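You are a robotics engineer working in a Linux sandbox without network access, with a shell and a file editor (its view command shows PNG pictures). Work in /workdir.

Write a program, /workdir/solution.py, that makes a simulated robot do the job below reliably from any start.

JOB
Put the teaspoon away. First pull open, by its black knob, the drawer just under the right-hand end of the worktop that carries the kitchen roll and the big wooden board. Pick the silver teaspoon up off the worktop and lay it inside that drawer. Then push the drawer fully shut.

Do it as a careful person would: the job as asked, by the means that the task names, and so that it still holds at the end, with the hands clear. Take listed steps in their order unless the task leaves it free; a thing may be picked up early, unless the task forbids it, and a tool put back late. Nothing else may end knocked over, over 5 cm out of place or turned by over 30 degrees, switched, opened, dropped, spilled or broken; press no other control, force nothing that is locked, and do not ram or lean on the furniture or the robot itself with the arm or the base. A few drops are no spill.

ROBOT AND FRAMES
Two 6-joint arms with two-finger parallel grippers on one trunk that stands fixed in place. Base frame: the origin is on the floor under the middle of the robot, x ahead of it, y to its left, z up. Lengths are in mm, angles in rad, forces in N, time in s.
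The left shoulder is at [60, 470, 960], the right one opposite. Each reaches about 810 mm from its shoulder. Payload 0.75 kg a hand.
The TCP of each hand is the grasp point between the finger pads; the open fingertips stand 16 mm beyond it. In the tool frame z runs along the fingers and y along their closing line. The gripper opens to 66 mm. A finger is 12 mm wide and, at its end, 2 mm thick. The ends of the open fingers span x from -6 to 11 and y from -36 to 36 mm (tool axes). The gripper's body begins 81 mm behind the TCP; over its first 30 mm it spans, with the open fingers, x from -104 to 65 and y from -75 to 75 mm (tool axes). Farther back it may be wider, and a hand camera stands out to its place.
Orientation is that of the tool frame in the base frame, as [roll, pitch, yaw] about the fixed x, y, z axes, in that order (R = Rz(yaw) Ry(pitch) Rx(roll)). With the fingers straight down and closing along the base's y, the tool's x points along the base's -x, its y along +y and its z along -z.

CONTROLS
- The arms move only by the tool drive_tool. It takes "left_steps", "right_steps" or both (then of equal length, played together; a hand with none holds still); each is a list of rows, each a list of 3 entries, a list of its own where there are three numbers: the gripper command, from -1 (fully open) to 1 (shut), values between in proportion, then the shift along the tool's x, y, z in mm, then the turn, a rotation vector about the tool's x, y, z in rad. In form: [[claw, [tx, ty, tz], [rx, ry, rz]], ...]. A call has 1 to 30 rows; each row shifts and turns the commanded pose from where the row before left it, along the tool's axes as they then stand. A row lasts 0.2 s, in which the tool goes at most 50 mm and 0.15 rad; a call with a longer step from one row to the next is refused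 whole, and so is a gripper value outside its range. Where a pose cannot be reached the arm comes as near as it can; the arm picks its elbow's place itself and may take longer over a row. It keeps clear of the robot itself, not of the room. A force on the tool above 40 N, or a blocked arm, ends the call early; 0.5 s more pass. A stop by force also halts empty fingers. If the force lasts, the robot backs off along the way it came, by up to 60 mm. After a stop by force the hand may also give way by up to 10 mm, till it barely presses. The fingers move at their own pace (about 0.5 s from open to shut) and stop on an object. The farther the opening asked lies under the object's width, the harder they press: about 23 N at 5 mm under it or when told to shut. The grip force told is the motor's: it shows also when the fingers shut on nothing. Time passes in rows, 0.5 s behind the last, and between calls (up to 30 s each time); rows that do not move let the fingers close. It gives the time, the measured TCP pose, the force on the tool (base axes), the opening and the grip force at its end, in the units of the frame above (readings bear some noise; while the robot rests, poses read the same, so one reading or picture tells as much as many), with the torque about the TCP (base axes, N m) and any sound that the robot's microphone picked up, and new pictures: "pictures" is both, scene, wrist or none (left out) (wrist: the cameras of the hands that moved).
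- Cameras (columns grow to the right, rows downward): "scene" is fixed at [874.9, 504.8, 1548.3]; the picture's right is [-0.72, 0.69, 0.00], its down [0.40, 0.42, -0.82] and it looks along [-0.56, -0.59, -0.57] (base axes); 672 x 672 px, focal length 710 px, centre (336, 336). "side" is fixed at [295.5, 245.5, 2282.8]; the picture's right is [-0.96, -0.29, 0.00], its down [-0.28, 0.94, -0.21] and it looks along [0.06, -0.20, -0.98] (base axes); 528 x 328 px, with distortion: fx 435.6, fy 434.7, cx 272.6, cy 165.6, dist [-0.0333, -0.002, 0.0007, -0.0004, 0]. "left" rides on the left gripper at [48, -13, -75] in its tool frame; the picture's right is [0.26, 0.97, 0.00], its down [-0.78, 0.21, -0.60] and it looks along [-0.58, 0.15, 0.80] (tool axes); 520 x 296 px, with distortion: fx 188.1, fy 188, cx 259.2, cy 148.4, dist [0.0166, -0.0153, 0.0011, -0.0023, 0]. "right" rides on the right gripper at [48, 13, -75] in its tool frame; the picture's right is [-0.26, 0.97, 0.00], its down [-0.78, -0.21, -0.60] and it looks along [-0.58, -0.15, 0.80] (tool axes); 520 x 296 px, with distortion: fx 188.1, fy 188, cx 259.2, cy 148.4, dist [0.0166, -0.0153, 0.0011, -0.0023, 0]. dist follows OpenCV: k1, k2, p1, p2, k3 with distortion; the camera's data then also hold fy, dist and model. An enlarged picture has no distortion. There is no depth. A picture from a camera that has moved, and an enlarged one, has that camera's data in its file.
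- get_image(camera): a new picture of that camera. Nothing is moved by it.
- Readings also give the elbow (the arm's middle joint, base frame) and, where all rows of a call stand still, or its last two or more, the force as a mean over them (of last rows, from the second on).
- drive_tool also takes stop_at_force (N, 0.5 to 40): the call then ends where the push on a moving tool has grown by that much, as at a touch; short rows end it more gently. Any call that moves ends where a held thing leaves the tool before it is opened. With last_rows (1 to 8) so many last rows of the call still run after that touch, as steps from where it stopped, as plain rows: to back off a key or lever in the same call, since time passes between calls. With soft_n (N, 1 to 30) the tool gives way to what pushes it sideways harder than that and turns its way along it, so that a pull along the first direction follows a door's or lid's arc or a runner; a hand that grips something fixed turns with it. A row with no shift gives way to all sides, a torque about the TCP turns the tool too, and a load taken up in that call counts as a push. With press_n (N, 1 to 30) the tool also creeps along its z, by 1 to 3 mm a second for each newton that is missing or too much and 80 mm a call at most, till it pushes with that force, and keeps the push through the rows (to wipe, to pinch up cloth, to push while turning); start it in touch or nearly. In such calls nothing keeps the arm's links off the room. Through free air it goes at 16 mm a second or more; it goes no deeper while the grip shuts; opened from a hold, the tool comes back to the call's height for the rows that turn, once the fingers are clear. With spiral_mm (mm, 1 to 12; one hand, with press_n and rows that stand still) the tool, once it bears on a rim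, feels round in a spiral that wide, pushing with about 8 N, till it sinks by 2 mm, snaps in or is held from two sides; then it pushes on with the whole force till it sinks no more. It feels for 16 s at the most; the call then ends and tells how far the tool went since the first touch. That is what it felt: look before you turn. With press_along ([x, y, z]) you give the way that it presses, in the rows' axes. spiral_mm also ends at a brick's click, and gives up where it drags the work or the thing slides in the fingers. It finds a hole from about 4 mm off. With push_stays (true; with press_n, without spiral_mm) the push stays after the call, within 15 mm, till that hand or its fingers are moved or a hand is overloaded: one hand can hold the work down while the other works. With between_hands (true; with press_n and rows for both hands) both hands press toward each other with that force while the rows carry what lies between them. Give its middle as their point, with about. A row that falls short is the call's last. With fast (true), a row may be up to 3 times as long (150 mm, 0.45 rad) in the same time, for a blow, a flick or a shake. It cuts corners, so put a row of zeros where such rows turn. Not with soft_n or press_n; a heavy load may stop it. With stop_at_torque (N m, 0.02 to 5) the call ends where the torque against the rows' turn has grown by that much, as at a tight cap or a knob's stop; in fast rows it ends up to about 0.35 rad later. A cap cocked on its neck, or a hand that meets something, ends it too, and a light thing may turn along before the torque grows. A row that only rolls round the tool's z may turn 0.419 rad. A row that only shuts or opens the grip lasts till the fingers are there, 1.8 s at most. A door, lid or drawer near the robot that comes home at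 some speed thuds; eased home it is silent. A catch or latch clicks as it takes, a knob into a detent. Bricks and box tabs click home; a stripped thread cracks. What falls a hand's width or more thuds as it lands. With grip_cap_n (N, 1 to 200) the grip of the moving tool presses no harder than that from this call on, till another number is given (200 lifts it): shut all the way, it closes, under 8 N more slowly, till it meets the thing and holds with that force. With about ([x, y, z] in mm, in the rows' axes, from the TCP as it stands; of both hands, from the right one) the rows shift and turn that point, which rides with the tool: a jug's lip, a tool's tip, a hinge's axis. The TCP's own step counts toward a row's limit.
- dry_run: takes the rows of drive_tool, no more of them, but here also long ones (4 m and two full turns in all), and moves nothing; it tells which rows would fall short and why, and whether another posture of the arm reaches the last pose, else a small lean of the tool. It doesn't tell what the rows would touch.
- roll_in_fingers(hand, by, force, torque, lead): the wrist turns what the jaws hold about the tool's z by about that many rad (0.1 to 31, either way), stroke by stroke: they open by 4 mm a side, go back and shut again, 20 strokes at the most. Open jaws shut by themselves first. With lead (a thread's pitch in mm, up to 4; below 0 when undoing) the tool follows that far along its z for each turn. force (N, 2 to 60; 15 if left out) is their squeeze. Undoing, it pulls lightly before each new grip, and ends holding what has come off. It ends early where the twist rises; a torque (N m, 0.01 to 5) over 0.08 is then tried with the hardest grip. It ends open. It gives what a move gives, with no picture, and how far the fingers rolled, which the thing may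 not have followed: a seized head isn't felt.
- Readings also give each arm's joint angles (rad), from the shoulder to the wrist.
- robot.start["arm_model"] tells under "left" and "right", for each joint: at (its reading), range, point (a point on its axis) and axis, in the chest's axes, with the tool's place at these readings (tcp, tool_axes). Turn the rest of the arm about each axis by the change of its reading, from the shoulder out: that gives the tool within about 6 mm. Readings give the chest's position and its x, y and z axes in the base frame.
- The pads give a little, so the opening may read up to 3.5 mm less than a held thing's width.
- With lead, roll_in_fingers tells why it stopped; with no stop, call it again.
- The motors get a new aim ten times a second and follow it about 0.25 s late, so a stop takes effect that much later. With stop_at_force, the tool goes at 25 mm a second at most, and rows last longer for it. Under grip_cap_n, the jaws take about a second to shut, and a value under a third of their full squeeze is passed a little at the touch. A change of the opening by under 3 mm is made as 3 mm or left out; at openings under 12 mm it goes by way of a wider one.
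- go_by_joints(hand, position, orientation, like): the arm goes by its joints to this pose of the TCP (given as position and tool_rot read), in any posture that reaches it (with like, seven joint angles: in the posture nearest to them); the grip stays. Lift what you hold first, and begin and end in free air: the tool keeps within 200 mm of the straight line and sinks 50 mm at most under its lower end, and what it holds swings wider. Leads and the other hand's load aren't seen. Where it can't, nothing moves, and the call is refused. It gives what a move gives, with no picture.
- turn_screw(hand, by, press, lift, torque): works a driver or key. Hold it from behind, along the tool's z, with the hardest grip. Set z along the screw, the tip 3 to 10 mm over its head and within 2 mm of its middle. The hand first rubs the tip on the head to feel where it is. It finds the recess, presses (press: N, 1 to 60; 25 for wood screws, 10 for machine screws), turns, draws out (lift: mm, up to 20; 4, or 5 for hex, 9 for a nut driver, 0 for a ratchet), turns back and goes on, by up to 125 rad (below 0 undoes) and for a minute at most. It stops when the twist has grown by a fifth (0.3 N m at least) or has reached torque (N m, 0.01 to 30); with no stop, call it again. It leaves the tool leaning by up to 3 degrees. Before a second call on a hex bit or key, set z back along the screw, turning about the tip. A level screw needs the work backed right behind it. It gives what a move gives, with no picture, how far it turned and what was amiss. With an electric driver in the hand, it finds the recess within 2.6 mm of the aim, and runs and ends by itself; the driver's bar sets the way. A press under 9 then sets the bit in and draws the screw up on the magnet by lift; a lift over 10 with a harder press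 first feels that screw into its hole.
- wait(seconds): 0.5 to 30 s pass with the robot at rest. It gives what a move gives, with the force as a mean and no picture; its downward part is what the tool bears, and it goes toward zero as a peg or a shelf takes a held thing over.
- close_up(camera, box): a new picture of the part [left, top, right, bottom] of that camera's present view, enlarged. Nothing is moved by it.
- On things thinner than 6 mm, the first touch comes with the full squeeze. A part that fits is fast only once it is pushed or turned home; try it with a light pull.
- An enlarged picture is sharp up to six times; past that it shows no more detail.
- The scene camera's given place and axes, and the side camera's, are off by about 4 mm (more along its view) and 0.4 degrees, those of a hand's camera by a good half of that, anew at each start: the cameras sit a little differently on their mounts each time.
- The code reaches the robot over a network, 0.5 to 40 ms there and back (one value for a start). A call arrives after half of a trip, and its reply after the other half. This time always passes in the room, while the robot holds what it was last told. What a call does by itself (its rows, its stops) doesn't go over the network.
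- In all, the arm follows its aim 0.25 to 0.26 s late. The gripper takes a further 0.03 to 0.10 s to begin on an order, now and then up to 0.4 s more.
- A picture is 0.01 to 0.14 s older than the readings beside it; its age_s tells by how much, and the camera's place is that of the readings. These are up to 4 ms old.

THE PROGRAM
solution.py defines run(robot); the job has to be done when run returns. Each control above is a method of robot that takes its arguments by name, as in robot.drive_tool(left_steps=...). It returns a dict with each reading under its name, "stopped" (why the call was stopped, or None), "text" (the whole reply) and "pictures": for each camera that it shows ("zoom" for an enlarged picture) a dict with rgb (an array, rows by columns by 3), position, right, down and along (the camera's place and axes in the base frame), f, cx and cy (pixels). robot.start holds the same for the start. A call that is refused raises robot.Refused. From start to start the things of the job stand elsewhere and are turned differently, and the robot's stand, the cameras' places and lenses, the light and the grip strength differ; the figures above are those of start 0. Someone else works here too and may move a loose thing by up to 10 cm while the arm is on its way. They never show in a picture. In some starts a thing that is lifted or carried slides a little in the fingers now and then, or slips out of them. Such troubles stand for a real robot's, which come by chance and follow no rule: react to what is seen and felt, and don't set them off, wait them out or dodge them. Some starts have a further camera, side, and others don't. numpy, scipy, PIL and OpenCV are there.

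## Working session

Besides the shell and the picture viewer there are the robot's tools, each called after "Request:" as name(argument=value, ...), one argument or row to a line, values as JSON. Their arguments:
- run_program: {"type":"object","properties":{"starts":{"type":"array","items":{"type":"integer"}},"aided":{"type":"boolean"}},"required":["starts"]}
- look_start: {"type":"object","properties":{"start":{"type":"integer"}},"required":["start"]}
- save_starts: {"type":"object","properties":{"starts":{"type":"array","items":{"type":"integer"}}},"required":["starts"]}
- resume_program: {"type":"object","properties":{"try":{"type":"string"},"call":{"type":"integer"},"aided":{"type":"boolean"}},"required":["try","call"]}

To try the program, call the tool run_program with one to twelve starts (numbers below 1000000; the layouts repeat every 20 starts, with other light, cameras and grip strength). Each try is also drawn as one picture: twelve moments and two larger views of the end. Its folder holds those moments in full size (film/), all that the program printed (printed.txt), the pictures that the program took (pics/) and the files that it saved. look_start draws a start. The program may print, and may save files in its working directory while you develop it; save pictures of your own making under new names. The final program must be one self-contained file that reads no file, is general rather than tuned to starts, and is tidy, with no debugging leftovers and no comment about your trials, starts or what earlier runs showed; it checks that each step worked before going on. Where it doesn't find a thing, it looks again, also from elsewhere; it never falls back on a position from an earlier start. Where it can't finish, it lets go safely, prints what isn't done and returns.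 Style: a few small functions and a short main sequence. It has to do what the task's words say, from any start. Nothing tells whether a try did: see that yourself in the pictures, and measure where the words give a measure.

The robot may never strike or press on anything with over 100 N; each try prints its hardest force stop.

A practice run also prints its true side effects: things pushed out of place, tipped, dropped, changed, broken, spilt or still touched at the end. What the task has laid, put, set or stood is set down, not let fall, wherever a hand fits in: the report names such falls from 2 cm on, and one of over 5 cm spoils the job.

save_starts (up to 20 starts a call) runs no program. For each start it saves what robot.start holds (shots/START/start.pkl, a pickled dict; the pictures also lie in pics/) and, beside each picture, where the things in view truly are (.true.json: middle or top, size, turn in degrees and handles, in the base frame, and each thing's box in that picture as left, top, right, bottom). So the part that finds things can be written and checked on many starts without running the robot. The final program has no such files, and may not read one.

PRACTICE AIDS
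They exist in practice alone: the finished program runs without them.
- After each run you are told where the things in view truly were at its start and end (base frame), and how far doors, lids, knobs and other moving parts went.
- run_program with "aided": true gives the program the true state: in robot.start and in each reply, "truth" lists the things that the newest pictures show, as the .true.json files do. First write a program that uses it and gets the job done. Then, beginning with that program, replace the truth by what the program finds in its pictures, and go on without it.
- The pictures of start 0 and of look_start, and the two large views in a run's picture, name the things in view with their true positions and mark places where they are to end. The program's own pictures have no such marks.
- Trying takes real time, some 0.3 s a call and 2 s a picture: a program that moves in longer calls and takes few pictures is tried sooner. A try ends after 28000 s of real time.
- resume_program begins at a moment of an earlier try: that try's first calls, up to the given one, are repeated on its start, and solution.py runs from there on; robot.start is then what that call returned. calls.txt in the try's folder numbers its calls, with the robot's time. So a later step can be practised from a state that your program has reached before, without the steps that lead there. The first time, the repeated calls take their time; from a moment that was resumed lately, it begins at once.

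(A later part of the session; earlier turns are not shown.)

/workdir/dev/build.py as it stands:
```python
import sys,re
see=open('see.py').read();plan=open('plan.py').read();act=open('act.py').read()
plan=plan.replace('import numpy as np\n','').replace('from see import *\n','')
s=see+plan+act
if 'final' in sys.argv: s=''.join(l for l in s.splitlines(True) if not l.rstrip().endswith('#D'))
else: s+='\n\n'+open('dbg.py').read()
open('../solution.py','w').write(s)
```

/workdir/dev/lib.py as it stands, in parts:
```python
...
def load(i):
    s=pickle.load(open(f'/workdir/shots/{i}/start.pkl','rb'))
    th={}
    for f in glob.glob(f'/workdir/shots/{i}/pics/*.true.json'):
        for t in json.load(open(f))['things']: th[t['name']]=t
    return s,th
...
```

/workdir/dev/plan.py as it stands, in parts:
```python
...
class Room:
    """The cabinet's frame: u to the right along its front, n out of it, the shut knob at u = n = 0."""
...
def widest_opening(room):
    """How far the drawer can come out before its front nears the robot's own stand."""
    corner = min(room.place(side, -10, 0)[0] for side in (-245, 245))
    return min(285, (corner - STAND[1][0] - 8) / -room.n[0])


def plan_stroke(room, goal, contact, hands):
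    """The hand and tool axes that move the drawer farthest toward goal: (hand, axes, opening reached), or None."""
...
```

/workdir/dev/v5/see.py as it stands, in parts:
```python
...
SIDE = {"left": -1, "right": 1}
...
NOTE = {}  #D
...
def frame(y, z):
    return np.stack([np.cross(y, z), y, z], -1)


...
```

```bash
cd /workdir && sed -n 420,994p solution.py
```

```text
    ahead = outward(hand, aim)
    reach = min(450, (aim - shoulder(hand)) @ ahead - 200)
    return shoulder(hand) + reach * ahead + 250 * UP, frame(np.cross(UP, ahead), unit(0.48 * ahead - UP))


def around_knob(room, knob, R):
    """Where the tool is when the fingertips touch the drawer's front on either side of the knob."""
    return knob + FRONT * room.n - R @ FINGERTIP


def on_knob(room, hand, opening, R):
    return around_knob(room, room.place(0, opening, KNOB_Z), R)


def on_panel(room, hand, opening, R):
    return around_knob(room, room.place(130 * SIDE[hand], opening, KNOB_Z), R)


def way_in(hand, p, R):
    """A place in front of a pose at the drawer, and one high above that."""
    before = p + R @ (10, 0, -85)
    return before, before + 360 * UP - 40 * outward(hand, before)


def widest_opening(room):
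    """How far the drawer can come out before its front nears the robot's own stand."""
    corner = min(room.place(side, -10, 0)[0] for side in (-245, 245))
    return min(285, (corner - STAND[1][0] - 8) / -room.n[0])


def plan_stroke(room, goal, contact, hands):
    """The hand and tool axes that move the drawer farthest toward goal: (hand, axes, opening reached), or None."""
    yaw, pitch = choices(np.radians(range(-51, 52, 3)), np.radians(range(3, 40, 3)))
    z = np.cos(pitch) * (np.sin(yaw) * room.u - np.cos(yaw) * room.n) - np.sin(pitch) * UP
    R = frame(unit(np.cross(room.n, z)), z)
    plans = [(-np.inf, None)]
    for hand in hands:
        bend = joints(hand, contact(room, hand, room.opening, R), R)[0][:, 4]
        awkward = 50 * np.hypot(yaw + 0.6 * SIDE[hand], pitch - 0.26)[:, 0] + 600 * (0.4 - bend).clip(0)
        slack = np.inf
        for opening in np.linspace(room.opening, goal, 10):
            p = contact(room, hand, opening, R)
            before, above = way_in(hand, p, R)
            way = np.min([room.slack(hand, before + part * (above - before), R, opening) for part in (0, 0.4, 1)], 0)
            slack = np.minimum(slack, room.slack(hand, p, R, opening))
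            if opening == room.opening:
                slack = np.minimum(slack, way)
            elif opening == goal or min(abs(opening - goal), abs(opening - room.opening)) > 50:
                least = np.minimum(slack, way)
                merit = abs(opening - room.opening) + 12 * least.clip(None, 20) - awkward
                at = merit.argmax()
                if least[at] > 1:
                    plans.append((merit[at], (hand, R[at], opening)))
    return best_of(plans)[1]


def on_handle(middle, yaw, along, R, back=0):
    """Where the tool is when it takes the handle at this place, or so far back from there."""
    handle = middle + along * heading(yaw) + UP * np.interp(along, [-50, -10, 10], [2.5, 10, 13])
    return handle - R @ (SPOON_IN_HAND + (0, 0, back))


def way_down(middle):
    """How far back from the spoon the tool begins its straight way to it."""
    return 130 + TOP - middle[2]


def whole_view(R):
    """The step aside from which the fingers do not hide the spoon from the hand camera."""
    return 25 * unit(R[..., 0] * (1, 1, 0))


def plan_rest(room, hand, direction, way_round):
    """A pose in the open drawer with the held spoon level and the gripper in the middle of the gap: (merit, pose)."""
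    across, turn, flip = choices(range(-60, 141, 20), way_round + np.radians(range(-15, 16, 5)), [-1, 1])
    level = np.cos(turn) * room.u + np.sin(turn) * room.n
    R = frame(flip * np.cross(UP, level), level) @ frame(np.array([0, 1.0, 0]), direction).T
    p = room.gap_middle() + 10 * UP + across * room.u - R @ SPOON_IN_HAND
    p += dot(R @ (SPOON_IN_HAND - RAIL), room.n)[:, None] * room.n
    slack = np.min([room.slack(hand, p + rise * UP, R, room.opening) for rise in (0, 50, 100, 150, 220)], 0)
    merit = slack.clip(None, 30) - (np.abs(across - 80) / 20 + 5 * np.abs(np.sin(turn)))[:, 0]
    at = np.where(R[:, 2, 2] < 0, merit, -np.inf).argmax()
    return merit[at], (p[at], R[at])


def plan_laying(room, hand, start, direction):
    """The lowest clear way from where the spoon was lifted to its rest in the drawer: (slack, poses to pass)."""
    plans = []
    for way_round in (0, np.pi):
        rest_merit, end = plan_rest(room, hand, direction, way_round)
        rest_merit -= 2 * np.linalg.norm(turn_between(start[1], end[1]))
        turning = [start] + between(start, end, 2)
        for lift, inward, back, stage in itertools.product((0, 25, 65, 115), (0, 40, 80), (12, 100, 200), (0, 1, 2)):
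            lifted = start[0] + lift * UP - inward * outward(hand, start[0]) - back * start[1][:, 2]
            over = np.r_[end[0][:2], lifted[2]]
            way = [(lifted, start[1]), (over, turning[stage][1]), (over, end[1])]
            p, R = map(np.array, zip(*[pose for a, b in zip([start] + way, way) for pose in between(a, b, 10)]))
            slack = room.slack(hand, p, R, room.opening).min()
            merit = rest_merit + min(slack, 22) - (lift + back) / 20 - inward / 40 + stage / 2
            plans.append((merit, (min(slack, room.slack(hand, *end, room.opening)), way + [end])))
    return best_of(plans)[1]


def lifted_from(p, R):
    return p + 20 * UP - 12 * R[:, 2], R


def plan_grasp(room, middle, yaw, failed):
    """How to take the spoon: (hand, tool axes, place along the spoon, the spoon's direction in the tool), or None.

    The hand must get into the drawer with it, too. Tool axes like those that have failed are avoided.
    """
    along, lean, aside, skew = choices([-25.0, -12, 0, 10], np.radians(range(0, 49, 3)),
                                       np.radians(range(-45, 46, 15)), np.radians(range(-20, 21, 10)))
    plans = [(-np.inf, None)]
    for hand, flip in itertools.product(SIDE, (-1, 1)):
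        x, y, _ = outward(hand, middle)
        z = np.sin(lean) * heading(np.arctan2(y, x) + aside[:, 0]) - np.cos(lean) * UP
        direction = heading(yaw + skew[:, 0])
        R = frame(flip * unit(np.cross(z, direction)), z)
        p = on_handle(middle, yaw, along, R)
        way = [p - back * z for back in np.arange(0, way_down(middle), 43)] + [p - 45 * z + whole_view(R)]
        slack = np.min([room.slack(hand, place, R, room.opening) for place in way], 0)
        awkward = (lean + 1.5 * np.abs(R[:, 2, 1:2]) + 0.7 * np.abs(skew) + np.abs(along + 5) / 100)[:, 0]
        awkward += (np.abs(joints(hand, p, R)[0][:, 5]) - 1.8).clip(0) + 3 * (0.55 + R[:, 2] @ SIGHT).clip(0)
        awkward += sum(0.8 * (1 - np.linalg.norm(R - axes, axis=(1, 2))).clip(0) for axes in failed)
        merit = slack.clip(None, 12) + 0.7 * slack.clip(None, 28) - 15 * awkward
        at = merit.argmax()
        if slack[at] > 2:
            onward, _ = plan_laying(room, hand, lifted_from(p[at], R[at]), direction[at] @ R[at])
            if onward > -5:
                plans.append((merit[at] + min(onward, 12), (hand, R[at], along[at, 0], direction[at] @ R[at])))
    return best_of(plans)[1]


# ---------------------------------------------------------------- moving and looking

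class Stuck(Exception):
    """A step cannot be finished; the hands are empty and clear when this is raised."""


class Arm:
    """One arm with its latest readings."""

    def __init__(self, robot, hand):
        self.robot, self.hand, self.claw, self.has_spoon, self.parking = robot, hand, -1.0, False, None
        self.note(robot.start)

    def note(self, reply):
        self.p = np.array(reply[self.hand + "_position"])
        self.R = Rotation.from_euler("xyz", reply[self.hand + "_tool_rot"]).as_matrix()
        self.width, self.stopped = reply[self.hand + "_grip_width"], reply.get("stopped")
        self.picture, self.clicked = reply.get("pictures", {}).get(self.hand), "click" in str(reply.get("heard"))
        self.has_spoon &= "left the tool" not in str(self.stopped)

    def play(self, poses, start=None, **options):
        """Go through poses, one row each."""
        rows = [[self.claw, ((p - last_p) @ last_R).tolist(), turn_between(last_R, R).tolist()]
                for (last_p, last_R), (p, R) in zip([start or (self.p, self.R)] + poses, poses)]
        self.note(self.robot.drive_tool(**{self.hand + "_steps": rows}, **options))

    def move(self, p, R=None, step=25, width=None, **options):
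        """Go straight to a pose, by about step a row."""
        R = self.R if R is None else R
        self.claw = self.claw if width is None else 1 - min(width, 66) / 33
        rows = max(1, np.linalg.norm(p - self.p) / step, np.linalg.norm(turn_between(self.R, R)) / 0.1)
        self.play(between((self.p, self.R), (p, R), min(30, int(np.ceil(rows)))), **options)

    def settle(self, p, R, width=None):
        """Go to a pose, then make up for what the joints' friction held back."""
        self.move(p, R, step=15, width=width)
        if not self.stopped and np.linalg.norm(p - self.p) > 3:
            self.move(p, R, step=8)

    def grip(self, width):
        self.move(self.p, width=width)

    def press(self, way, force, rows):
        """Creep along a way, for so many rows, until the tool bears on something with this force."""
        self.play([(self.p, self.R)] * rows, press_n=force, press_along=(way @ self.R).tolist())

    def touch_down(self, level):
        """Sink until the tool bears lightly on something; True if that is at about this height."""
        last = np.inf
        while last - self.p[2] > 3 and self.p[2] > level - 20:
            last = self.p[2]
            self.press(-UP, 3, int(np.clip((last - level) / 2, 6, 30)))
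        return abs(self.p[2] - level) < 15

    def by_joints(self, p, R, retries=2):
        """Go by the joints; where no way is found, go a little of it straight and ask again."""
        try:
            self.note(self.robot.go_by_joints(hand=self.hand, position=p.tolist(),
                                              orientation=Rotation.from_matrix(R).as_euler("xyz").tolist(),
                                              like=np.insert(joints(self.hand, p, R)[0], 2, 0).tolist()))
        except self.robot.Refused:
            if not retries:
                raise
            self.move(*between((self.p, self.R), (p, R), 5)[0])
            self.by_joints(p, R, retries - 1)

    def swing(self, p, R):
        """Go through free air; a wide turn is made with the arm folded."""
        now, then = (joints(self.hand, *pose)[0][0] for pose in ((self.p, self.R), (p, R)))
        if abs(then - now) > 1.2:
            self.by_joints(*folded(self.hand, (now + then) / 2))
        self.by_joints(p, R)

    def rise(self):
        self.move(*raised(self.hand, self.p, self.R))

    def park(self):
        self.swing(*folded(self.hand, self.parking))


def set_parking(arms, waists):
    for arm, waist in zip(arms.values(), waists):
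        if waist != arm.parking:
            arm.parking = waist
            arm.park()


def fixed_cameras(robot):
    return {name: pic for name, pic in robot.start["pictures"].items() if name not in SIDE}


def view(robot, camera, pic, middle, half):
    """An enlarged picture of what lies within half of middle, from the camera that took pic; None if out of view."""
    centre, radius = project(pic, middle), half * pic["f"] / np.linalg.norm(middle - pic["position"])
    low, high = np.clip([centre - radius, centre + radius], 0, pic["rgb"].shape[1::-1])
    if not (high - low > 30).all():
        return None
    return robot.close_up(camera=camera, box=[int(edge) for edge in (*low, *high)])["pictures"]["zoom"]


def see_knob(robot, room, guess, reach):
    """The knob's place as the fixed camera sees it, or None."""
    pic = view(robot, room.camera, fixed_cameras(robot)[room.camera], guess, 110)
    score, place = find_knob(pic, guess, room.n, reach) if pic else (0, None)
    return at_height(pic, place, KNOB_Z) if score > 0.25 else None


def rough_rooms(robot, arms):
    """The room as one fixed camera after another finds it, with the arms folded one way after another."""
    for waist, camera in itertools.product((-0.8, -1.8, 0.0), sorted(fixed_cameras(robot))):
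        set_parking(arms, (waist, waist))
        pic = robot.get_image(camera=camera)["pictures"][camera]
        found = find_worktop(pic)
        if found:
            room = Room(*found)
            room.beaker = find_beaker(pic, room)
            yield room


def survey(robot, arms):
    """Find the worktop, the knob under its right-hand end and the fixed camera that has the freest view of them."""
    for arm in arms.values():
        arm.rise()
    for room in rough_rooms(robot, arms):
        plans = {camera: [plan_parking(room, hand, pic["position"]) for hand in arms]
                 for camera, pic in sorted(fixed_cameras(robot).items())}
        for room.camera in sorted(plans, key=lambda camera: -min(100, min(plans[camera])[0])):
            set_parking(arms, [waist for _, waist in plans[room.camera]])
            knob = see_knob(robot, room, room.place(0, 0, KNOB_Z), 18)
            if knob is not None:
                room.origin = knob * (1, 1, 0)
                return room
    raise Stuck("I cannot find the drawer")


# ---------------------------------------------------------------- the drawer

def measure_opening(robot, room):
    """Update the opening from the knob's place along its track; True if the knob was seen."""
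    for opening in sorted([room.opening, *range(0, 321, 40)], key=lambda opening: abs(opening - room.opening)):
        knob = see_knob(robot, room, room.place(0, opening, KNOB_Z), 25)
        if knob is not None and abs(room.local(knob)[0]) < 10:
            room.opening = room.local(knob)[1]
            return True
    return False


def strokes(room, goal, contact):
    """Plans for one stroke after another; a hand that got nowhere gives way to the other."""
    hands = list(SIDE)
    for _ in range(9):
        plan = plan_stroke(room, goal, contact, hands) or plan_stroke(room, goal, contact, SIDE)
        if not plan:
            return
        opening = room.opening
        yield plan
        hands = [hand for hand in SIDE if hand != plan[0] or abs(room.opening - opening) > FREE]


def come_before(arm, p, R, width):
    before, above = way_in(arm.hand, p, R)
    arm.swing(above, R)
    arm.move(before, R, width=width)
    arm.move(before, R, pictures="wrist")


def back_away(arm):
    (before, above), R = way_in(arm.hand, arm.p, arm.R), arm.R
    arm.move(before, R, step=15)
    arm.move(above, R)
    arm.park()


def look_at_knob(arm, room, guess, reach):
    """The knob's place as the hand camera sees it, or None."""
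    for reach, step in ((reach, 6), (6, 2)):
        depths = np.arange(-reach, reach + 1, step)
        score, guess = find_knob(arm.picture, guess, room.n, reach, depths, np.linspace(-0.11, 0.11, 5))
    return guess if score > 0.28 else None


def holds_knob(arm):
    return 20 < arm.width < 34


def take_knob(arm, room, R):
    """Home in on the knob with the hand camera, touch the drawer's front and close; True if the knob is held."""
    knob, sightings = room.place(0, room.opening, KNOB_Z), 0
    for _ in range(8):
        seen = look_at_knob(arm, room, knob, 18 if sightings else 54)
        if seen is None:
            arm.move(arm.p + R @ (10, 0, -20), R, step=8, pictures="wrist")
            continue
        knob, sightings = seen, sightings + 1
        grasp = around_knob(room, knob, R)
        if (np.abs((grasp - arm.p) @ room.axes) < (2.5, 22, 3)).all() or sightings == 5:
            break
        arm.move(grasp + (30 if sightings == 1 else 16) * room.n, R, step=8, pictures="wrist")
    if seen is None:
        return False
    arm.press(-room.n, 5, int(np.clip((arm.p - grasp) @ room.n / 2.5 + 3, 4, 16)))
    arm.grip(0)
    return holds_knob(arm)


def tug(arm, room, effort):
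    """Lean back from the held knob; if the catch still holds, flick the wrist and draw the arm in."""
    base, p, R = shoulder(arm.hand), arm.p, arm.R
    knob, out = p + R @ FINGERTIP - FRONT * room.n, outward(arm.hand, p)
    sideways = np.cross(out, room.n)[2]

    def pose(waist, wrist, draw):
        swing, flick = turned(waist * sideways * UP), turned(-wrist * abs(sideways) * R[:, 1])
        return base + swing @ (knob + flick @ (p - knob) - draw * out - base), swing @ flick @ R

    within_limit = [w for w in np.arange(-0.2, 0, 0.01) if joints(arm.hand, *pose(0, w, 0))[0][1] < HIGH[1] - 0.015]
    lean = [pose(0.085 * min(1, row / 3), min(within_limit, default=0) * row / 5, 0) for row in range(1, 6)]
    arm.play(lean)
    if not arm.stopped and (arm.p - p) @ room.n < FREE:
        gentle = np.array([(0.1, 0, 0), (0.12, 0.2, 12 - 20 * out @ room.n)])
        harder = np.array([(0.06, 0.15, 25 * abs(sideways)), (0.1, 0.05, 12 + 16 * abs(sideways))])
        arm.play([pose(*row) for row in gentle + effort * harder], start=lean[-1], fast=True)


def follow_through(arm, room):
    """Draw on at once after a tug that was cut short. The hand turns with the waist, or it would push back first."""
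    reach, shift = (arm.p - shoulder(arm.hand)) * (1, 1, 0), 60 * room.n
    arm.play([(arm.p + shift, turned(np.cross(reach, shift) / (reach @ reach)) @ arm.R)] * 3, fast=True)


def pull(arm, room, R, goal):
    """Take the knob and draw it out to the goal; where the catch holds, take it anew and tug harder."""
    def opening():
        return (arm.p - shut) @ room.n

    shut = None
    for effort in (0, 1, 1, 1):
        if not take_knob(arm, room, R):
            return
        if shut is None:
            shut = arm.p - room.opening * room.n
        if opening() < FREE:
            tug(arm, room, effort)
            if arm.stopped and holds_knob(arm) and opening() > 6:
                follow_through(arm, room)
        if holds_knob(arm) and opening() > FREE:
            for _ in range(3):
                arm.move(arm.p + (goal - opening()) * room.n, R, step=12, soft_n=8)
                room.opening = opening()
                if not (arm.stopped and holds_knob(arm)):
                    break
            return
        arm.grip(54)
        arm.move(shut + (room.opening + 35) * room.n, R, step=12, pictures="wrist")


def open_drawer(robot, arms, room):
    goal = widest_opening(room)
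    for hand, R, reach in strokes(room, goal, on_knob):
        arm = arms[hand]
        come_before(arm, on_knob(room, hand, room.opening, R), R, 54)
        pull(arm, room, R, reach)
        arm.grip(54)
        back_away(arm)
        measure_opening(robot, room)
        if room.opening > min(goal - 15, 255):
            return
    if room.opening < 215:
        raise Stuck("the drawer did not open far enough")


def push_home(arm, room, R):
    """Ease the drawer in until its catch clicks, then press it home."""
    for force in (15, 15, 22, 28):
        if not arm.clicked:
            arm.move(arm.p - 40 * room.n, R, step=1, stop_at_force=force)
    arm.press(-room.n, 10, 8)


def shut_drawer(robot, arms, room):
    for hand, R, reach in strokes(room, 0, on_panel):
        arm = arms[hand]
        come_before(arm, on_panel(room, hand, room.opening, R), R, 0)
        arm.move(on_panel(room, hand, room.opening + 25, R), R, step=12)
        arm.move(on_panel(room, hand, max(reach, 30), R), R, step=12)
        if reach == 0:
            push_home(arm, room, R)
        room.opening = reach
        back_away(arm)
        if measure_opening(robot, room) and room.opening < 1.5:
            return
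    raise Stuck("I cannot see the drawer fully shut")


# ---------------------------------------------------------------- the spoon

def see_spoon(robot, arms, room, camera):
    """The spoon's middle and yaw on the worktop as this camera sees it, or None."""
    if camera in arms:
        arms[camera].swing(*lookout(camera, room.place(60, -130, TOP)))
    pic = robot.get_image(camera=camera)["pictures"][camera]
    best = NO_MATCH
    for u, n in ((-20, -90), (180, -90), (-20, -280), (180, -280)):
        zoomed = best[0] < 0.65 and view(robot, camera, pic, room.place(u, n, TOP), 190)
        if zoomed:
            best = best_of([best, find_spoon(zoomed, room.place(u, n, TOP), 145, allowed=room.on_stone)])
    if camera in arms:
        arms[camera].park()
    else:
        room.beaker = find_beaker(pic, room)
    return best[1:] if best[0] > 0.38 else None


def look_at_spoon(arm, middle, yaw, reach):
    """The spoon's middle and yaw from the hand camera, or None if it is not about there."""
    pic = view(arm.robot, arm.hand, arm.picture, middle, 110)
    score, *found = find_spoon(pic, middle, reach, yaw + np.radians(range(-12, 13, 2))) if pic else NO_MATCH
    return found if score > 0.3 else None


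def drawer_views(robot, room):
    return [view(robot, camera, pic, room.gap_middle(), 250) for camera, pic in fixed_cameras(robot).items()]


def spoon_in_drawer(robot, room, before):
    """The middle and yaw of a spoon in the drawer that was not there in the pictures before, or None."""
    matches = [NO_MATCH]
    for old, now in zip(before, drawer_views(robot, room)):
        def is_new(points):
            return room.in_gap(points, -60) & (sample(now, points, changes(old, now))[0] > 0)

        if old and now:
            matches.append(find_spoon(now, room.gap_middle(), 240, allowed=is_new))
    score, *found = best_of(matches)
    return found if score > 0.3 else None


def carry(arm, way):
    """Take the spoon through these poses; False as soon as the robot tells that it has left the fingers.

    The opening does not show this: held by its flat sides, the handle can read as nothing.
    """
    for pose in way:
        if arm.has_spoon:
            arm.settle(*pose)
    return arm.has_spoon


def close_on_spoon(arm, middle, yaw, R, along):
    """Home in on the handle with the hand camera, touch down around it and close."""
    for back, reach in ((75, 45), (45, 18)):
        arm.move(on_handle(middle, yaw, along, R, back) + whole_view(R), R, step=12, pictures="wrist")
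        found = look_at_spoon(arm, middle, yaw, reach)
        if not found:
            return
        middle, yaw = found
    grasp = on_handle(middle, yaw, along, R)
    arm.settle(grasp + 22 * UP, R, width=32)
    if arm.touch_down(grasp[2]):
        arm.move(arm.p + R[:, 2] * 13 * abs(R[2, 1]), width=0)  # the lower finger of a tilted hand stays down
        arm.grip(0)
        arm.has_spoon = arm.width > 0.7


def pick_spoon(arm, middle, yaw, R, along):
    """Take the spoon and lift it, or else go back the way the hand came; True if the spoon is held."""
    far = on_handle(middle, yaw, along, R, way_down(middle))
    arm.swing(*raised(arm.hand, far, R))
    arm.move(far, R, width=66)
    close_on_spoon(arm, middle, yaw, R, along)
    if carry(arm, [lifted_from(arm.p, R)]):
        return True
    arm.grip(max(30, arm.width))
    arm.move(far, R, step=15)
    return False


def lay_spoon(arm, room, direction):
    """Bring the held spoon to rest on the drawer's floor, or else back where it was; True if it is laid."""
    start = arm.p, arm.R
    *way, (rest, R) = plan_laying(room, arm.hand, start, direction)[1]
    carry(arm, way)
    for shift in np.outer((0, 20, -20), room.n):
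        if carry(arm, [(way[-1][0] + shift, R), (rest + shift + 25 * UP, R)]) and arm.touch_down(rest[2]):
            return arm.has_spoon
    if carry(arm, way[::-1] + [start]):
        arm.touch_down(start[0][2] - 30)
    return False


def let_go(arm):
    """Open the fingers, rise clear of drawer and worktop, and park."""
    arm.grip(max(30, arm.width))
    arm.has_spoon = False
    arm.move(np.r_[arm.p[:2], max(arm.p[2] + 40, TOP + 70)], step=10)
    arm.rise()
    arm.park()


def stow_spoon(robot, arms, room):
    """Lay the spoon in the drawer; one that slips from the fingers is taken up again from where it fell."""
    best, other = room.camera, max(fixed_cameras(robot), key=lambda camera: camera != room.camera)
    nearer = min(SIDE, key=lambda hand: np.linalg.norm(room.place(60, -130, TOP) - shoulder(hand)))
    before, fallen, failed, trouble = drawer_views(robot, room), None, [], "I cannot find the spoon"
    cameras = (best, best, other, nearer, best, other, nearer, best)
    for camera in cameras:
        found = fallen or see_spoon(robot, arms, room, camera)
        if not found:
            continue
        failed = [(middle, axes) for middle, axes in failed if np.linalg.norm(middle - found[0]) < 25]
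        plan, trouble = plan_grasp(room, *found, [axes for _, axes in failed]), "the spoon is out of reach"
        if not plan:
            continue
        hand, R, along, direction = plan
        lifted = pick_spoon(arms[hand], *found, R, along)
        laid = lifted and lay_spoon(arms[hand], room, direction)
        trouble = None if lifted and room.in_gap(arms[hand].p) else "I could not bring the spoon into the drawer"
        let_go(arms[hand])
        fallen = spoon_in_drawer(robot, room, before)
        if laid and fallen:
            return
        failed.append((found[0], R))
    if fallen:
        print("Not done: setting the spoon down. It slipped and fell into the drawer, and I cannot take it up again.")
    elif trouble:
        raise Stuck(trouble)
    else:
        print("The spoon left the fingers over the drawer and is not on the worktop, but I cannot see it inside.")


def run(robot):
    arms = {hand: Arm(robot, hand) for hand in SIDE}
    to_do = ["opening the drawer", "laying the spoon in the drawer", "shutting the drawer"]
    try:
        room = survey(robot, arms)
        for step in (open_drawer, stow_spoon, shut_drawer):
            step(robot, arms, room)
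            to_do.pop(0)
    except (Stuck, robot.Refused) as reason:
        print(f"Not done: {', '.join(to_do)} ({reason}).")
```

Request:
run_program(
  starts=[320,321,322,323,324,325,326,327,328,329],
)

```text
start 320: the program ran to its end; ended at 187 s after 102 calls; force stops 1, the hardest at 49 N; side effects: none; picture: runs/080_start320/film.png
truly, at the start (base frame, mm): cutlery drawer middle [745.0, -271.0, 763.0], slid to 0.0 (shut 0.0, open 410.0); teaspoon middle [598.0, -169.0, 917.0], turned 12.0 degrees; toddler beaker middle [525.0, -355.0, 953.0], turned -135.0 degrees
truly, at the end (base frame, mm): cutlery drawer middle [745.0, -271.0, 763.0], slid to -0.0 (shut 0.0, open 410.0); teaspoon middle [644.0, -274.0, 743.0], turned 56.0 degrees; far1 drawer top [796.0, -322.0, 736.0], turned -135.0 degrees; toddler beaker middle [525.0, -355.0, 953.0], turned -135.0 degrees
truly, parts that move: cutlery drawer slides from 0 (shut) to 410 (open) mm: 0 at the start, 0 to 274.4 on the way, -0 at the end; cereal cupboard door turns from 0 (shut) to 100 (open) degrees: 0 at the start, 0 to 0 on the way, 0 at the end

start 321: the program ran to its end; ended at 212 s after 117 calls; force stops 0; side effects: none; picture: runs/080_start321/film.png
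truly, at the start (base frame, mm): cutlery drawer middle [745.0, -272.0, 763.0], slid to 0.0 (shut 0.0, open 410.0); teaspoon middle [634.0, -160.0, 917.0], turned -109.0 degrees; magnetic planner middle [-40.0, -988.0, 1070.0], turned 135.0 degrees
truly, at the end (base frame, mm): cutlery drawer middle [745.0, -272.0, 763.0], slid to 0.0 (shut 0.0, open 410.0); teaspoon middle [644.0, -279.0, 743.0], turned -109.0 degrees; far1 drawer top [796.0, -322.0, 736.0], turned -135.0 degrees; toddler beaker middle [524.0, -354.0, 953.0], turned -135.0 degrees; magnetic planner middle [-40.0, -988.0, 1070.0], turned 135.0 degrees
truly, parts that move: cutlery drawer slides from 0 (shut) to 410 (open) mm: 0 at the start, 0 to 276.7 on the way, 0 at the end; cereal cupboard door turns from 0 (shut) to 100 (open) degrees: 0 at the start, 0 to 0 on the way, 0 at the end

start 322: the program ran to its end; ended at 94 s after 59 calls; force stops 0; side effects: none; picture: runs/080_start322/film.png
truly, at the start (base frame, mm): cutlery drawer middle [781.0, -519.0, 763.0], slid to 0.0 (shut 0.0, open 410.0); teaspoon middle [671.0, -483.0, 917.0], turned 118.0 degrees
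truly, at the end (base frame, mm): cutlery drawer middle [576.0, -314.0, 763.0], slid to 290.0 (shut 0.0, open 410.0); teaspoon middle [465.0, -314.0, 743.0], turned 75.0 degrees; far1 drawer top [627.0, -365.0, 736.0], turned -135.0 degrees; toddler beaker middle [588.0, -684.0, 953.0], turned -135.0 degrees
truly, parts that move: cutlery drawer slides from 0 (shut) to 410 (open) mm: 0 at the start, 0 to 290 on the way, 290 at the end; cereal cupboard door turns from 0 (shut) to 100 (open) degrees: 0 at the start, 0 to 0 on the way, 0 at the end
Not done: shutting the drawer (I cannot see the drawer fully shut).

start 323: the program ran to its end; ended at 145 s after 80 calls; force stops 2, the hardest at 40 N; side effects: none; picture: runs/080_start323/film.png
truly, at the start (base frame, mm): cutlery drawer middle [710.0, -165.0, 763.0], slid to 0.0 (shut 0.0, open 410.0); teaspoon middle [628.0, -199.0, 917.0], turned -14.0 degrees; magnetic planner middle [-76.0, -882.0, 1070.0], turned 135.0 degrees
truly, at the end (base frame, mm): cutlery drawer middle [710.0, -165.0, 763.0], slid to 0.0 (shut 0.0, open 410.0); teaspoon middle [638.0, -165.0, 743.0], turned 37.0 degrees; magnetic planner middle [-76.0, -882.0, 1070.0], turned 135.0 degrees
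truly, parts that move: cutlery drawer slides from 0 (shut) to 410 (open) mm: 0 at the start, 0 to 287.4 on the way, 0 at the end; cereal cupboard door turns from 0 (shut) to 100 (open) degrees: 0 at the start, 0 to 0 on the way, 0 at the end; utensil drawer slides from 0 (shut) to 410 (open) mm: 0 at the start, 0 to 0 on the way, 0 at the end

start 324: the program ran to its end; ended at 76 s after 44 calls; force stops 0; side effects: none; picture: runs/080_start324/film.png
truly, at the start (base frame, mm): cutlery drawer middle [769.0, 35.0, 763.0], slid to 0.0 (shut 0.0, open 410.0); teaspoon middle [806.0, 102.0, 917.0], turned -113.0 degrees
truly, at the end (base frame, mm): cutlery drawer middle [626.0, 35.0, 763.0], slid to 142.6 (shut 0.0, open 410.0); teaspoon middle [806.0, 102.0, 917.0], turned -113.0 degrees
truly, parts that move: cutlery drawer slides from 0 (shut) to 410 (open) mm: 0 at the start, 0 to 142.6 on the way, 142.6 at the end; cereal cupboard door turns from 0 (shut) to 100 (open) degrees: 0 at the start, 0 to 0 on the way, 0 at the end
Not done: opening the drawer, laying the spoon in the drawer, shutting the drawer (the drawer did not open far enough).

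start 325: the program ran to its end; ended at 257 s after 148 calls; force stops 0; side effects: none; picture: runs/080_start325/film.png
truly, at the start (base frame, mm): cutlery drawer middle [710.0, -236.0, 763.0], slid to 0.0 (shut 0.0, open 410.0); teaspoon middle [612.0, -203.0, 917.0], turned -77.0 degrees; magnetic planner middle [-76.0, -952.0, 1070.0], turned 135.0 degrees
truly, at the end (base frame, mm): cutlery drawer middle [710.0, -236.0, 763.0], slid to -0.0 (shut 0.0, open 410.0); teaspoon middle [592.0, -267.0, 743.0], turned 44.0 degrees; toddler beaker middle [508.0, -339.0, 953.0], turned -135.0 degrees; magnetic planner middle [-76.0, -952.0, 1070.0], turned 135.0 degrees
truly, parts that move: cutlery drawer slides from 0 (shut) to 410 (open) mm: 0 at the start, 0 to 279.5 on the way, -0 at the end; cereal cupboard door turns from 0 (shut) to 100 (open) degrees: 0 at the start, 0 to 0 on the way, 0 at the end

start 326: the program ran to its end; ended at 275 s after 152 calls; force stops 5, the hardest at 53 N; side effects: none; picture: runs/080_start326/film.png
truly, at the start (base frame, mm): cutlery drawer middle [710.0, -236.0, 763.0], slid to 0.0 (shut 0.0, open 410.0); teaspoon middle [607.0, -93.0, 917.0], turned 160.0 degrees
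truly, at the end (base frame, mm): cutlery drawer middle [710.0, -236.0, 763.0], slid to 0.0 (shut 0.0, open 410.0); teaspoon middle [618.0, -248.0, 743.0], turned -119.0 degrees; magnetic planner middle [-76.0, -952.0, 1070.0], turned 135.0 degrees
truly, parts that move: cutlery drawer slides from 0 (shut) to 410 (open) mm: 0 at the start, 0 to 278 on the way, 0 at the end; cereal cupboard door turns from 0 (shut) to 100 (open) degrees: 0 at the start, 0 to 0 on the way, 0 at the end

start 327: the program ran to its end; ended at 159 s after 83 calls; force stops 0; side effects: none; picture: runs/080_start327/film.png
truly, at the start (base frame, mm): cutlery drawer middle [781.0, -377.0, 763.0], slid to 0.0 (shut 0.0, open 410.0); teaspoon middle [679.0, -245.0, 917.0], turned 170.0 degrees; toddler beaker middle [556.0, -457.0, 953.0], turned -135.0 degrees
truly, at the end (base frame, mm): cutlery drawer middle [781.0, -377.0, 763.0], slid to 0.0 (shut 0.0, open 410.0); teaspoon middle [670.0, -396.0, 743.0], turned -157.0 degrees; toddler beaker middle [556.0, -457.0, 953.0], turned -135.0 degrees
truly, parts that move: cutlery drawer slides from 0 (shut) to 410 (open) mm: 0 at the start, 0 to 280.9 on the way, 0 at the end; cereal cupboard door turns from 0 (shut) to 100 (open) degrees: 0 at the start, 0 to 0 on the way, 0 at the end

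start 328: the program ran to its end; ended at 185 s after 99 calls; force stops 0; side effects: none; picture: runs/080_start328/film.png
truly, at the start (base frame, mm): cutlery drawer middle [710.0, -236.0, 763.0], slid to 0.0 (shut 0.0, open 410.0); teaspoon middle [528.0, -227.0, 917.0], turned 114.0 degrees; magnetic planner middle [-76.0, -952.0, 1070.0], turned 135.0 degrees
truly, at the end (base frame, mm): cutlery drawer middle [710.0, -236.0, 763.0], slid to -0.0 (shut 0.0, open 410.0); teaspoon middle [591.0, -271.0, 743.0], turned 44.0 degrees; magnetic planner middle [-76.0, -952.0, 1070.0], turned 135.0 degrees
truly, parts that move: cutlery drawer slides from 0 (shut) to 410 (open) mm: 0 at the start, 0 to 277.1 on the way, -0 at the end; cereal cupboard door turns from 0 (shut) to 100 (open) degrees: 0 at the start, 0 to 0 on the way, 0 at the end

start 329: the program ran to its end; ended at 185 s after 98 calls; force stops 0; side effects: none; picture: runs/080_start329/film.png
truly, at the start (base frame, mm): cutlery drawer middle [781.0, -236.0, 763.0], slid to 0.0 (shut 0.0, open 410.0); teaspoon middle [647.0, -107.0, 917.0], turned -140.0 degrees; magnetic planner middle [-5.0, -952.0, 1070.0], turned 135.0 degrees; toddler beaker middle [595.0, -395.0, 953.0], turned -135.0 degrees
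truly, at the end (base frame, mm): cutlery drawer middle [781.0, -236.0, 763.0], slid to 0.0 (shut 0.0, open 410.0); teaspoon middle [689.0, -245.0, 743.0], turned -129.0 degrees; far1 drawer top [832.0, -287.0, 736.0], turned -135.0 degrees; magnetic planner middle [-5.0, -952.0, 1070.0], turned 135.0 degrees
truly, parts that move: cutlery drawer slides from 0 (shut) to 410 (open) mm: 0 at the start, 0 to 280.3 on the way, 0 at the end; cereal cupboard door turns from 0 (shut) to 100 (open) degrees: 0 at the start, 0 to 0 on the way, 0 at the end
```

View /workdir/runs/080_start322/film.png

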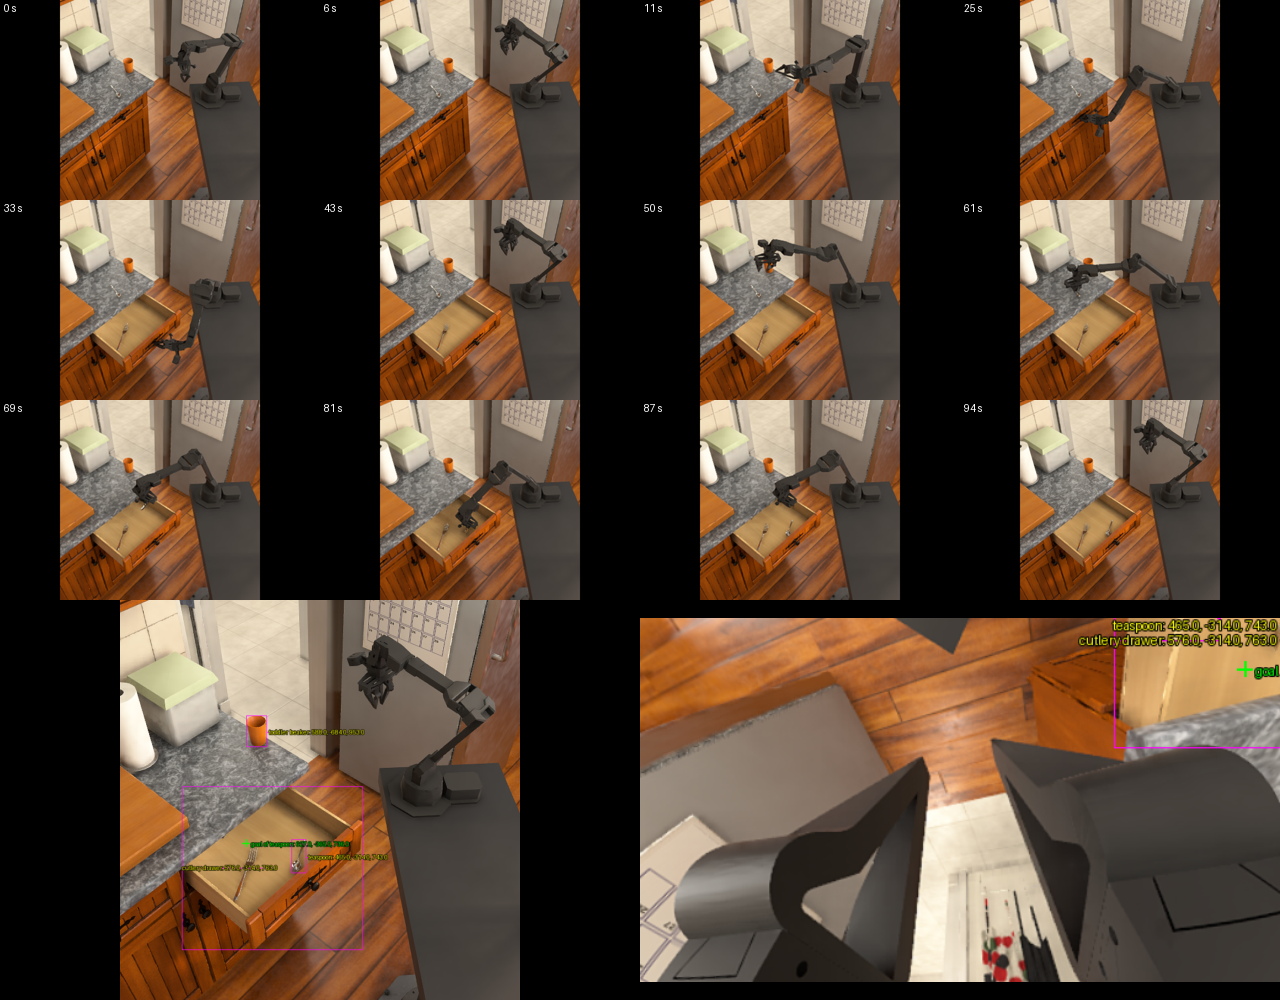

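```bash
cd /workdir && tail -20 runs/080_start322/calls.txt | cut -c1-220; cat dev/t44.py; ls dev
```

```text
40 61.0 s drive_tool
41 62.1 s drive_tool
42 62.8 s drive_tool
43 64.5 s drive_tool
44 65.6 s drive_tool
45 69.4 s drive_tool
46 70.1 s drive_tool
47 70.8 s drive_tool
48 71.5 s drive_tool
49 74.8 s drive_tool
50 75.9 s drive_tool
51 78.8 s drive_tool
52 80.6 s drive_tool
53 82.4 s drive_tool
54 87.5 s drive_tool
55 89.6 s drive_tool
56 92.3 s go_by_joints
57 93.7 s go_by_joints
58 93.7 s close_up
59 93.7 s close_up
from lib import *
import lib,os,sys
from plan import *
import see,plan
seen=set();rng=np.random.default_rng(0)
for i in range(20):
    s,th=load(i);k,n,u=lib.frame(th)
    key=tuple((k[:2]/5).round())
    if key in seen: continue
    seen.add(key)
    for rep in range(6 if i==12 else 2):
        r=Room(k+np.r_[rng.normal(0,5,2),0],turned(rng.normal(0,0.01)*UP)@n);out=[]
        for goal,contact in ((widest_opening(r),on_knob),(0,on_panel)):
            for _ in range(6):
                p=plan_stroke(r,goal,contact,SIDE)
                out.append(see.NOTE['stroke'].replace('slack ','s').replace('ight','').replace('eft','').replace('. ',' ').replace('.]',']').replace('  ',' ') if p else 'NONE')
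                if not p: break
                r.opening=p[2]+(rng.uniform(-12,0) if goal else rng.uniform(0,10))
                if p[2]==goal: break
        print(i,*out,sep=' | ')
a.png
a0.png
a6.png
act.py
act_v1.py
b.png
beakers.pkl
build.py
common.py
dbg.py
e1.py
e10.py
e11.py
e12.py
e13.py
e14.py
e15.py
e2.py
e3.py
e4.py
e5.py
e6.py
e7.py
e8.py
e9.py
kd.py
kdata.pkl
kin.py
lib.py
mk6.sh
o0.txt
o1.txt
p6.txt
plan.py
plan5.txt
plan_v1.py
s.sh
sd.py
see.py
see_v1.py
sk.pkl
sm.py
t1.py
t10.py
t11.py
t12.py
t13.py
t14.py
t15.py
t16.py
t17.py
t18.py
t19.py
t2.py
t20.py
t21.py
t22.py
t23.py
t24.py
t25.py
t26.py
t27.py
t28.py
t29.py
t3.py
t30.py
t31.py
t32.py
t33.py
t34.py
t35.py
t36.py
t37.py
t38.py
t39.py
t4.py
t40.py
t41.py
t42.py
t43.py
t44.py
t45.py
t5.py
t6.py
t7.py
t8.py
t9.py
tr.sh
v.py
v2
v3
v4
v5
variants.txt
x1.py
x2.py
x3.py
x4.py
x5.py
x6.py
x7.py
```

```bash
cd /workdir/dev && python3 build.py >/dev/null; cat lib.py | head -60; grep -n "def plan_stroke" -A32 plan.py; cat > t46.py <<'E'
from lib import *
import lib,os,sys
from plan import *
import see,plan
seen=set();rng=np.random.default_rng(0)
for i in range(20):
    s,th=load(i);k,n,u=lib.frame(th)
    key=tuple((k[:2]/5).round())
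    if key in seen: continue
    seen.add(key)
    r=Room(k,n);g=widest_opening(r);out=[]
    for d in (-20,-10,0,5,10,15,20,30):
        r.opening=g+d
        p=plan_stroke(r,0,on_panel,SIDE)
        out.append(see.NOTE['stroke'].replace('slack ','s').replace('ight','').replace('eft','').replace('. ',' ').replace('.]',']').replace('  ',' ') if p else 'NONE')
    print(i,k[:2].round(),round(g),*out,sep=' | ')
E
time python3 t46.py
```

```text
import pickle,json,glob,numpy as np,cv2
from PIL import Image
np.set_printoptions(precision=2,suppress=True,linewidth=200)
def load(i):
    s=pickle.load(open(f'/workdir/shots/{i}/start.pkl','rb'))
    th={}
    for f in glob.glob(f'/workdir/shots/{i}/pics/*.true.json'):
        for t in json.load(open(f))['things']: th[t['name']]=t
    return s,th
def frame(th):
    d=th['cutlery drawer'];k=np.array(d['handles'][0]);n=np.array(d['axis']);n=n/np.linalg.norm(n);u=np.array([-n[1],n[0],0])
    return k,n,u
def project(p,P):
    d=np.asarray(P,float)-np.asarray(p['position'])
    z=d@np.asarray(p['along']);x=d@np.asarray(p['right'])/z;y=d@np.asarray(p['down'])/z
    if p.get('dist') is not None:
        k1,k2,p1,p2,k3=p['dist'];r2=x*x+y*y;g=1+k1*r2+k2*r2**2+k3*r2**3
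        x,y=x*g+2*p1*x*y+p2*(r2+2*x*x),y*g+p1*(r2+2*y*y)+2*p2*x*y
    return np.stack([p['cx']+p['f']*x,p['cy']+p.get('fy',p['f'])*y],-1)
def ray(p,uv):
    uv=np.asarray(uv,float)
    K=np.array([[p['f'],0,p['cx']],[0,p.get('fy',p['f']),p['cy']],[0,0,1]])
    xy=cv2.undistortPoints(uv.reshape(-1,1,2),K,np.asarray(p.get('dist',np.zeros(5)),float)).reshape(uv.shape)
    d=xy[...,:1]*np.asarray(p['right'])+xy[...,1:]*np.asarray(p['down'])+np.asarray(p['along'])
    return d/np.linalg.norm(d,axis=-1,keepdims=True)
def tri(ps,uvs):
    A=np.zeros((3,3));b=np.zeros(3)
    for p,uv in zip(ps,uvs):
        d=ray(p,uv);M=np.eye(3)-np.outer(d,d);A+=M;b+=M@np.asarray(p['position'])
    return np.linalg.solve(A,b)
def ortho(p,o,a,b,ra,rb,step=1.):
    A,B=np.meshgrid(np.arange(ra[0],ra[1],step),np.arange(rb[0],rb[1],step))
    uv=project(p,o+A[...,None]*a+B[...,None]*b).astype(np.float32)
    return cv2.remap(p['rgb'],uv[...,0]-.5,uv[...,1]-.5,cv2.INTER_LINEAR)
def save(name,im): Image.fromarray(np.ascontiguousarray(im).astype(np.uint8)).save('/workdir/dev/'+name)
def tile(ims,n):
    h=max(i.shape[0] for i in ims);w=max(i.shape[1] for i in ims)
    ims=[np.pad(i if i.ndim==3 else np.dstack([i]*3),((0,h-i.shape[0]+2),(0,w-i.shape[1]+2),(0,0))) for i in ims]
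    while len(ims)%n: ims.append(ims[0]*0)
    return np.vstack([np.hstack(ims[k:k+n]) for k in range(0,len(ims),n)])
def grid(im,ra,rb,step,g=50):
    im=im.copy()
    for a in range(int(np.ceil(ra[0]/g))*g,ra[1],g):
        for b in range(int(np.ceil(rb[0]/g))*g,rb[1],g):
            cv2.drawMarker(im,(int((a-ra[0])/step),int((b-rb[0])/step)),(0,255,0) if (a or b) else (255,0,255),cv2.MARKER_CROSS,5)
        if a%100==0: cv2.putText(im,str(a),(int((a-ra[0])/step)-12,12),0,.4,(255,255,0))
    for b in range(int(np.ceil(rb[0]/100))*100,rb[1],100): cv2.putText(im,str(b),(0,int((b-rb[0])/step)+4),0,.4,(255,255,0))
    return im
def logs():
    out={}
    for f in sorted(glob.glob('/workdir/runs/02[123]_start*/log.pkl')):
        out[int(f.split('start')[1].split('/')[0])]=pickle.load(open(f,'rb'))
    return dict(sorted(out.items()))
173:def plan_stroke(room, goal, contact, hands):
174-    """The hand and tool axes that move the drawer farthest toward goal: (hand, axes, opening reached), or None."""
175-    yaw, pitch = choices(np.radians(range(-51, 52, 3)), np.radians(range(3, 40, 3)))
176-    z = np.cos(pitch) * (np.sin(yaw) * room.u - np.cos(yaw) * room.n) - np.sin(pitch) * UP
177-    R = frame(unit(np.cross(room.n, z)), z)
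178-    plans = [(-np.inf, None)]
179-    for hand in hands:
180-        bend = joints(hand, contact(room, hand, room.opening, R), R)[0][:, 4]
181-        awkward = 50 * np.hypot(yaw + 0.6 * SIDE[hand], pitch - 0.26)[:, 0] + 600 * (0.4 - bend).clip(0)
182-        slack = np.inf
183-        for opening in np.linspace(room.opening, goal, 10):
184-            p = contact(room, hand, opening, R)
185-            before, above = way_in(hand, p, R)
186-            way = np.min([room.slack(hand, before + part * (above - before), R, opening) for part in (0, 0.4, 1)], 0)
187-            slack = np.minimum(slack, room.slack(hand, p, R, opening))
188-            if opening == room.opening:
189-                slack = np.minimum(slack, way)
190-            elif opening == goal or min(abs(opening - goal), abs(opening - room.opening)) > 50:
191-                least = np.minimum(slack, way)
192-                merit = abs(opening - room.opening) + 12 * least.clip(None, 20) - awkward
193-                at = merit.argmax()
194-                if least[at] > 1:
195-                    if merit[at] > best_of(plans)[0]: NOTE['stroke'] = '%s %.0f->%.0f slack %.0f %s' % (hand, room.opening, opening, least[at], np.degrees([yaw[at, 0], pitch[at, 0]]).round())  #D
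196-                    plans.append((merit[at], (hand, R[at], opening)))
197-    return best_of(plans)[1]
198-
199-
200-def on_handle(middle, yaw, along, R, back=0):
201-    """Where the tool is when it takes the handle at this place, or so far back from there."""
202-    handle = middle + along * heading(yaw) + UP * np.interp(along, [-50, -10, 10], [2.5, 10, 13])
203-    return handle - R @ (SPOON_IN_HAND + (0, 0, back))
204-
205-
0 | [ 593. -119.] | 285 | l 265->59 s24 [ 3 24] | l 275->61 s22 [ 6 24] | l 285->63 s22 [ 6 21] | l 290->64 s24 [ 6 21] | l 295->66 s21 [ 9 21] | l 300->67 s22 [ 9 21] | l 305->68 s24 [ 9 21] | l 315->70 s22 [12 21]
2 | [ 628. -366.] | 285 | r 265->0 s13 [ 3 33] | r 275->0 s9 [ 3 36] | r 285->0 s5 [ 3 39] | r 290->0 s3 [ 3 39] | r 295->0 s2 [ 0 39] | NONE | NONE | l 315->245 s4 [-3 21]
3 | [557. -13.] | 285 | l 265->0 s20 [18 18] | l 275->0 s20 [18 18] | l 285->0 s20 [18 18] | l 290->0 s20 [18 18] | l 295->0 s20 [18 18] | l 300->0 s20 [18 18] | l 305->0 s20 [18 18] | l 315->0 s20 [18 18]
4 | [553.  35.] | 285 | NONE | NONE | NONE | NONE | NONE | NONE | NONE | NONE
5 | [557. -83.] | 285 | l 265->59 s22 [24 15] | l 275->61 s24 [24 15] | l 285->63 s26 [24 15] | l 290->64 s27 [24 15] | l 295->66 s28 [24 15] | l 300->67 s29 [24 15] | l 305->68 s30 [24 15] | l 315->70 s31 [24 15]
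7 | [ 628. -225.] | 285 | r 265->0 s8 [-9 33] | l 275->183 s29 [18 15] | l 285->158 s21 [ 6 18] | l 290->161 s22 [ 9 18] | l 295->164 s22 [12 18] | l 300->167 s25 [12 18] | l 305->169 s22 [12 15] | l 315->175 s24 [15 15]
9 | [628. -83.] | 285 | l 265->88 s24 [15 24] | l 275->92 s24 [15 21] | l 285->63 s20 [ 0 27] | l 290->64 s22 [ 0 27] | l 295->66 s20 [ 3 30] | l 300->67 s21 [ 3 27] | l 305->68 s21 [ 3 24] | l 315->70 s21 [ 6 27]
12 | [ 522. -119.] | 251 | l 231->51 s29 [24 12] | l 241->54 s31 [24 12] | l 251->56 s33 [24 12] | l 256->57 s34 [24 12] | l 261->58 s20 [24 15] | l 266->59 s21 [24 15] | l 271->60 s21 [27 9] | l 281->63 s24 [27 9]
14 | [ 557. -154.] | 285 | l 265->59 s23 [ 6 18] | l 275->61 s23 [ 9 18] | l 285->63 s21 [12 18] | l 290->64 s23 [12 18] | l 295->66 s25 [12 18] | l 300->67 s26 [12 18] | l 305->68 s20 [12 15] | l 315->70 s23 [12 15]
18 | [ 557. -225.] | 285 | l 265->118 s26 [12 15] | l 275->122 s22 [15 15] | l 285->127 s22 [18 12] | l 290->129 s25 [18 12] | l 295->131 s22 [21 12] | l 300->133 s25 [21 12] | l 305->136 s27 [21 12] | l 315->140 s33 [21 12]
real	1m53.187s
user	1m51.580s
sys	0m0.804s
```

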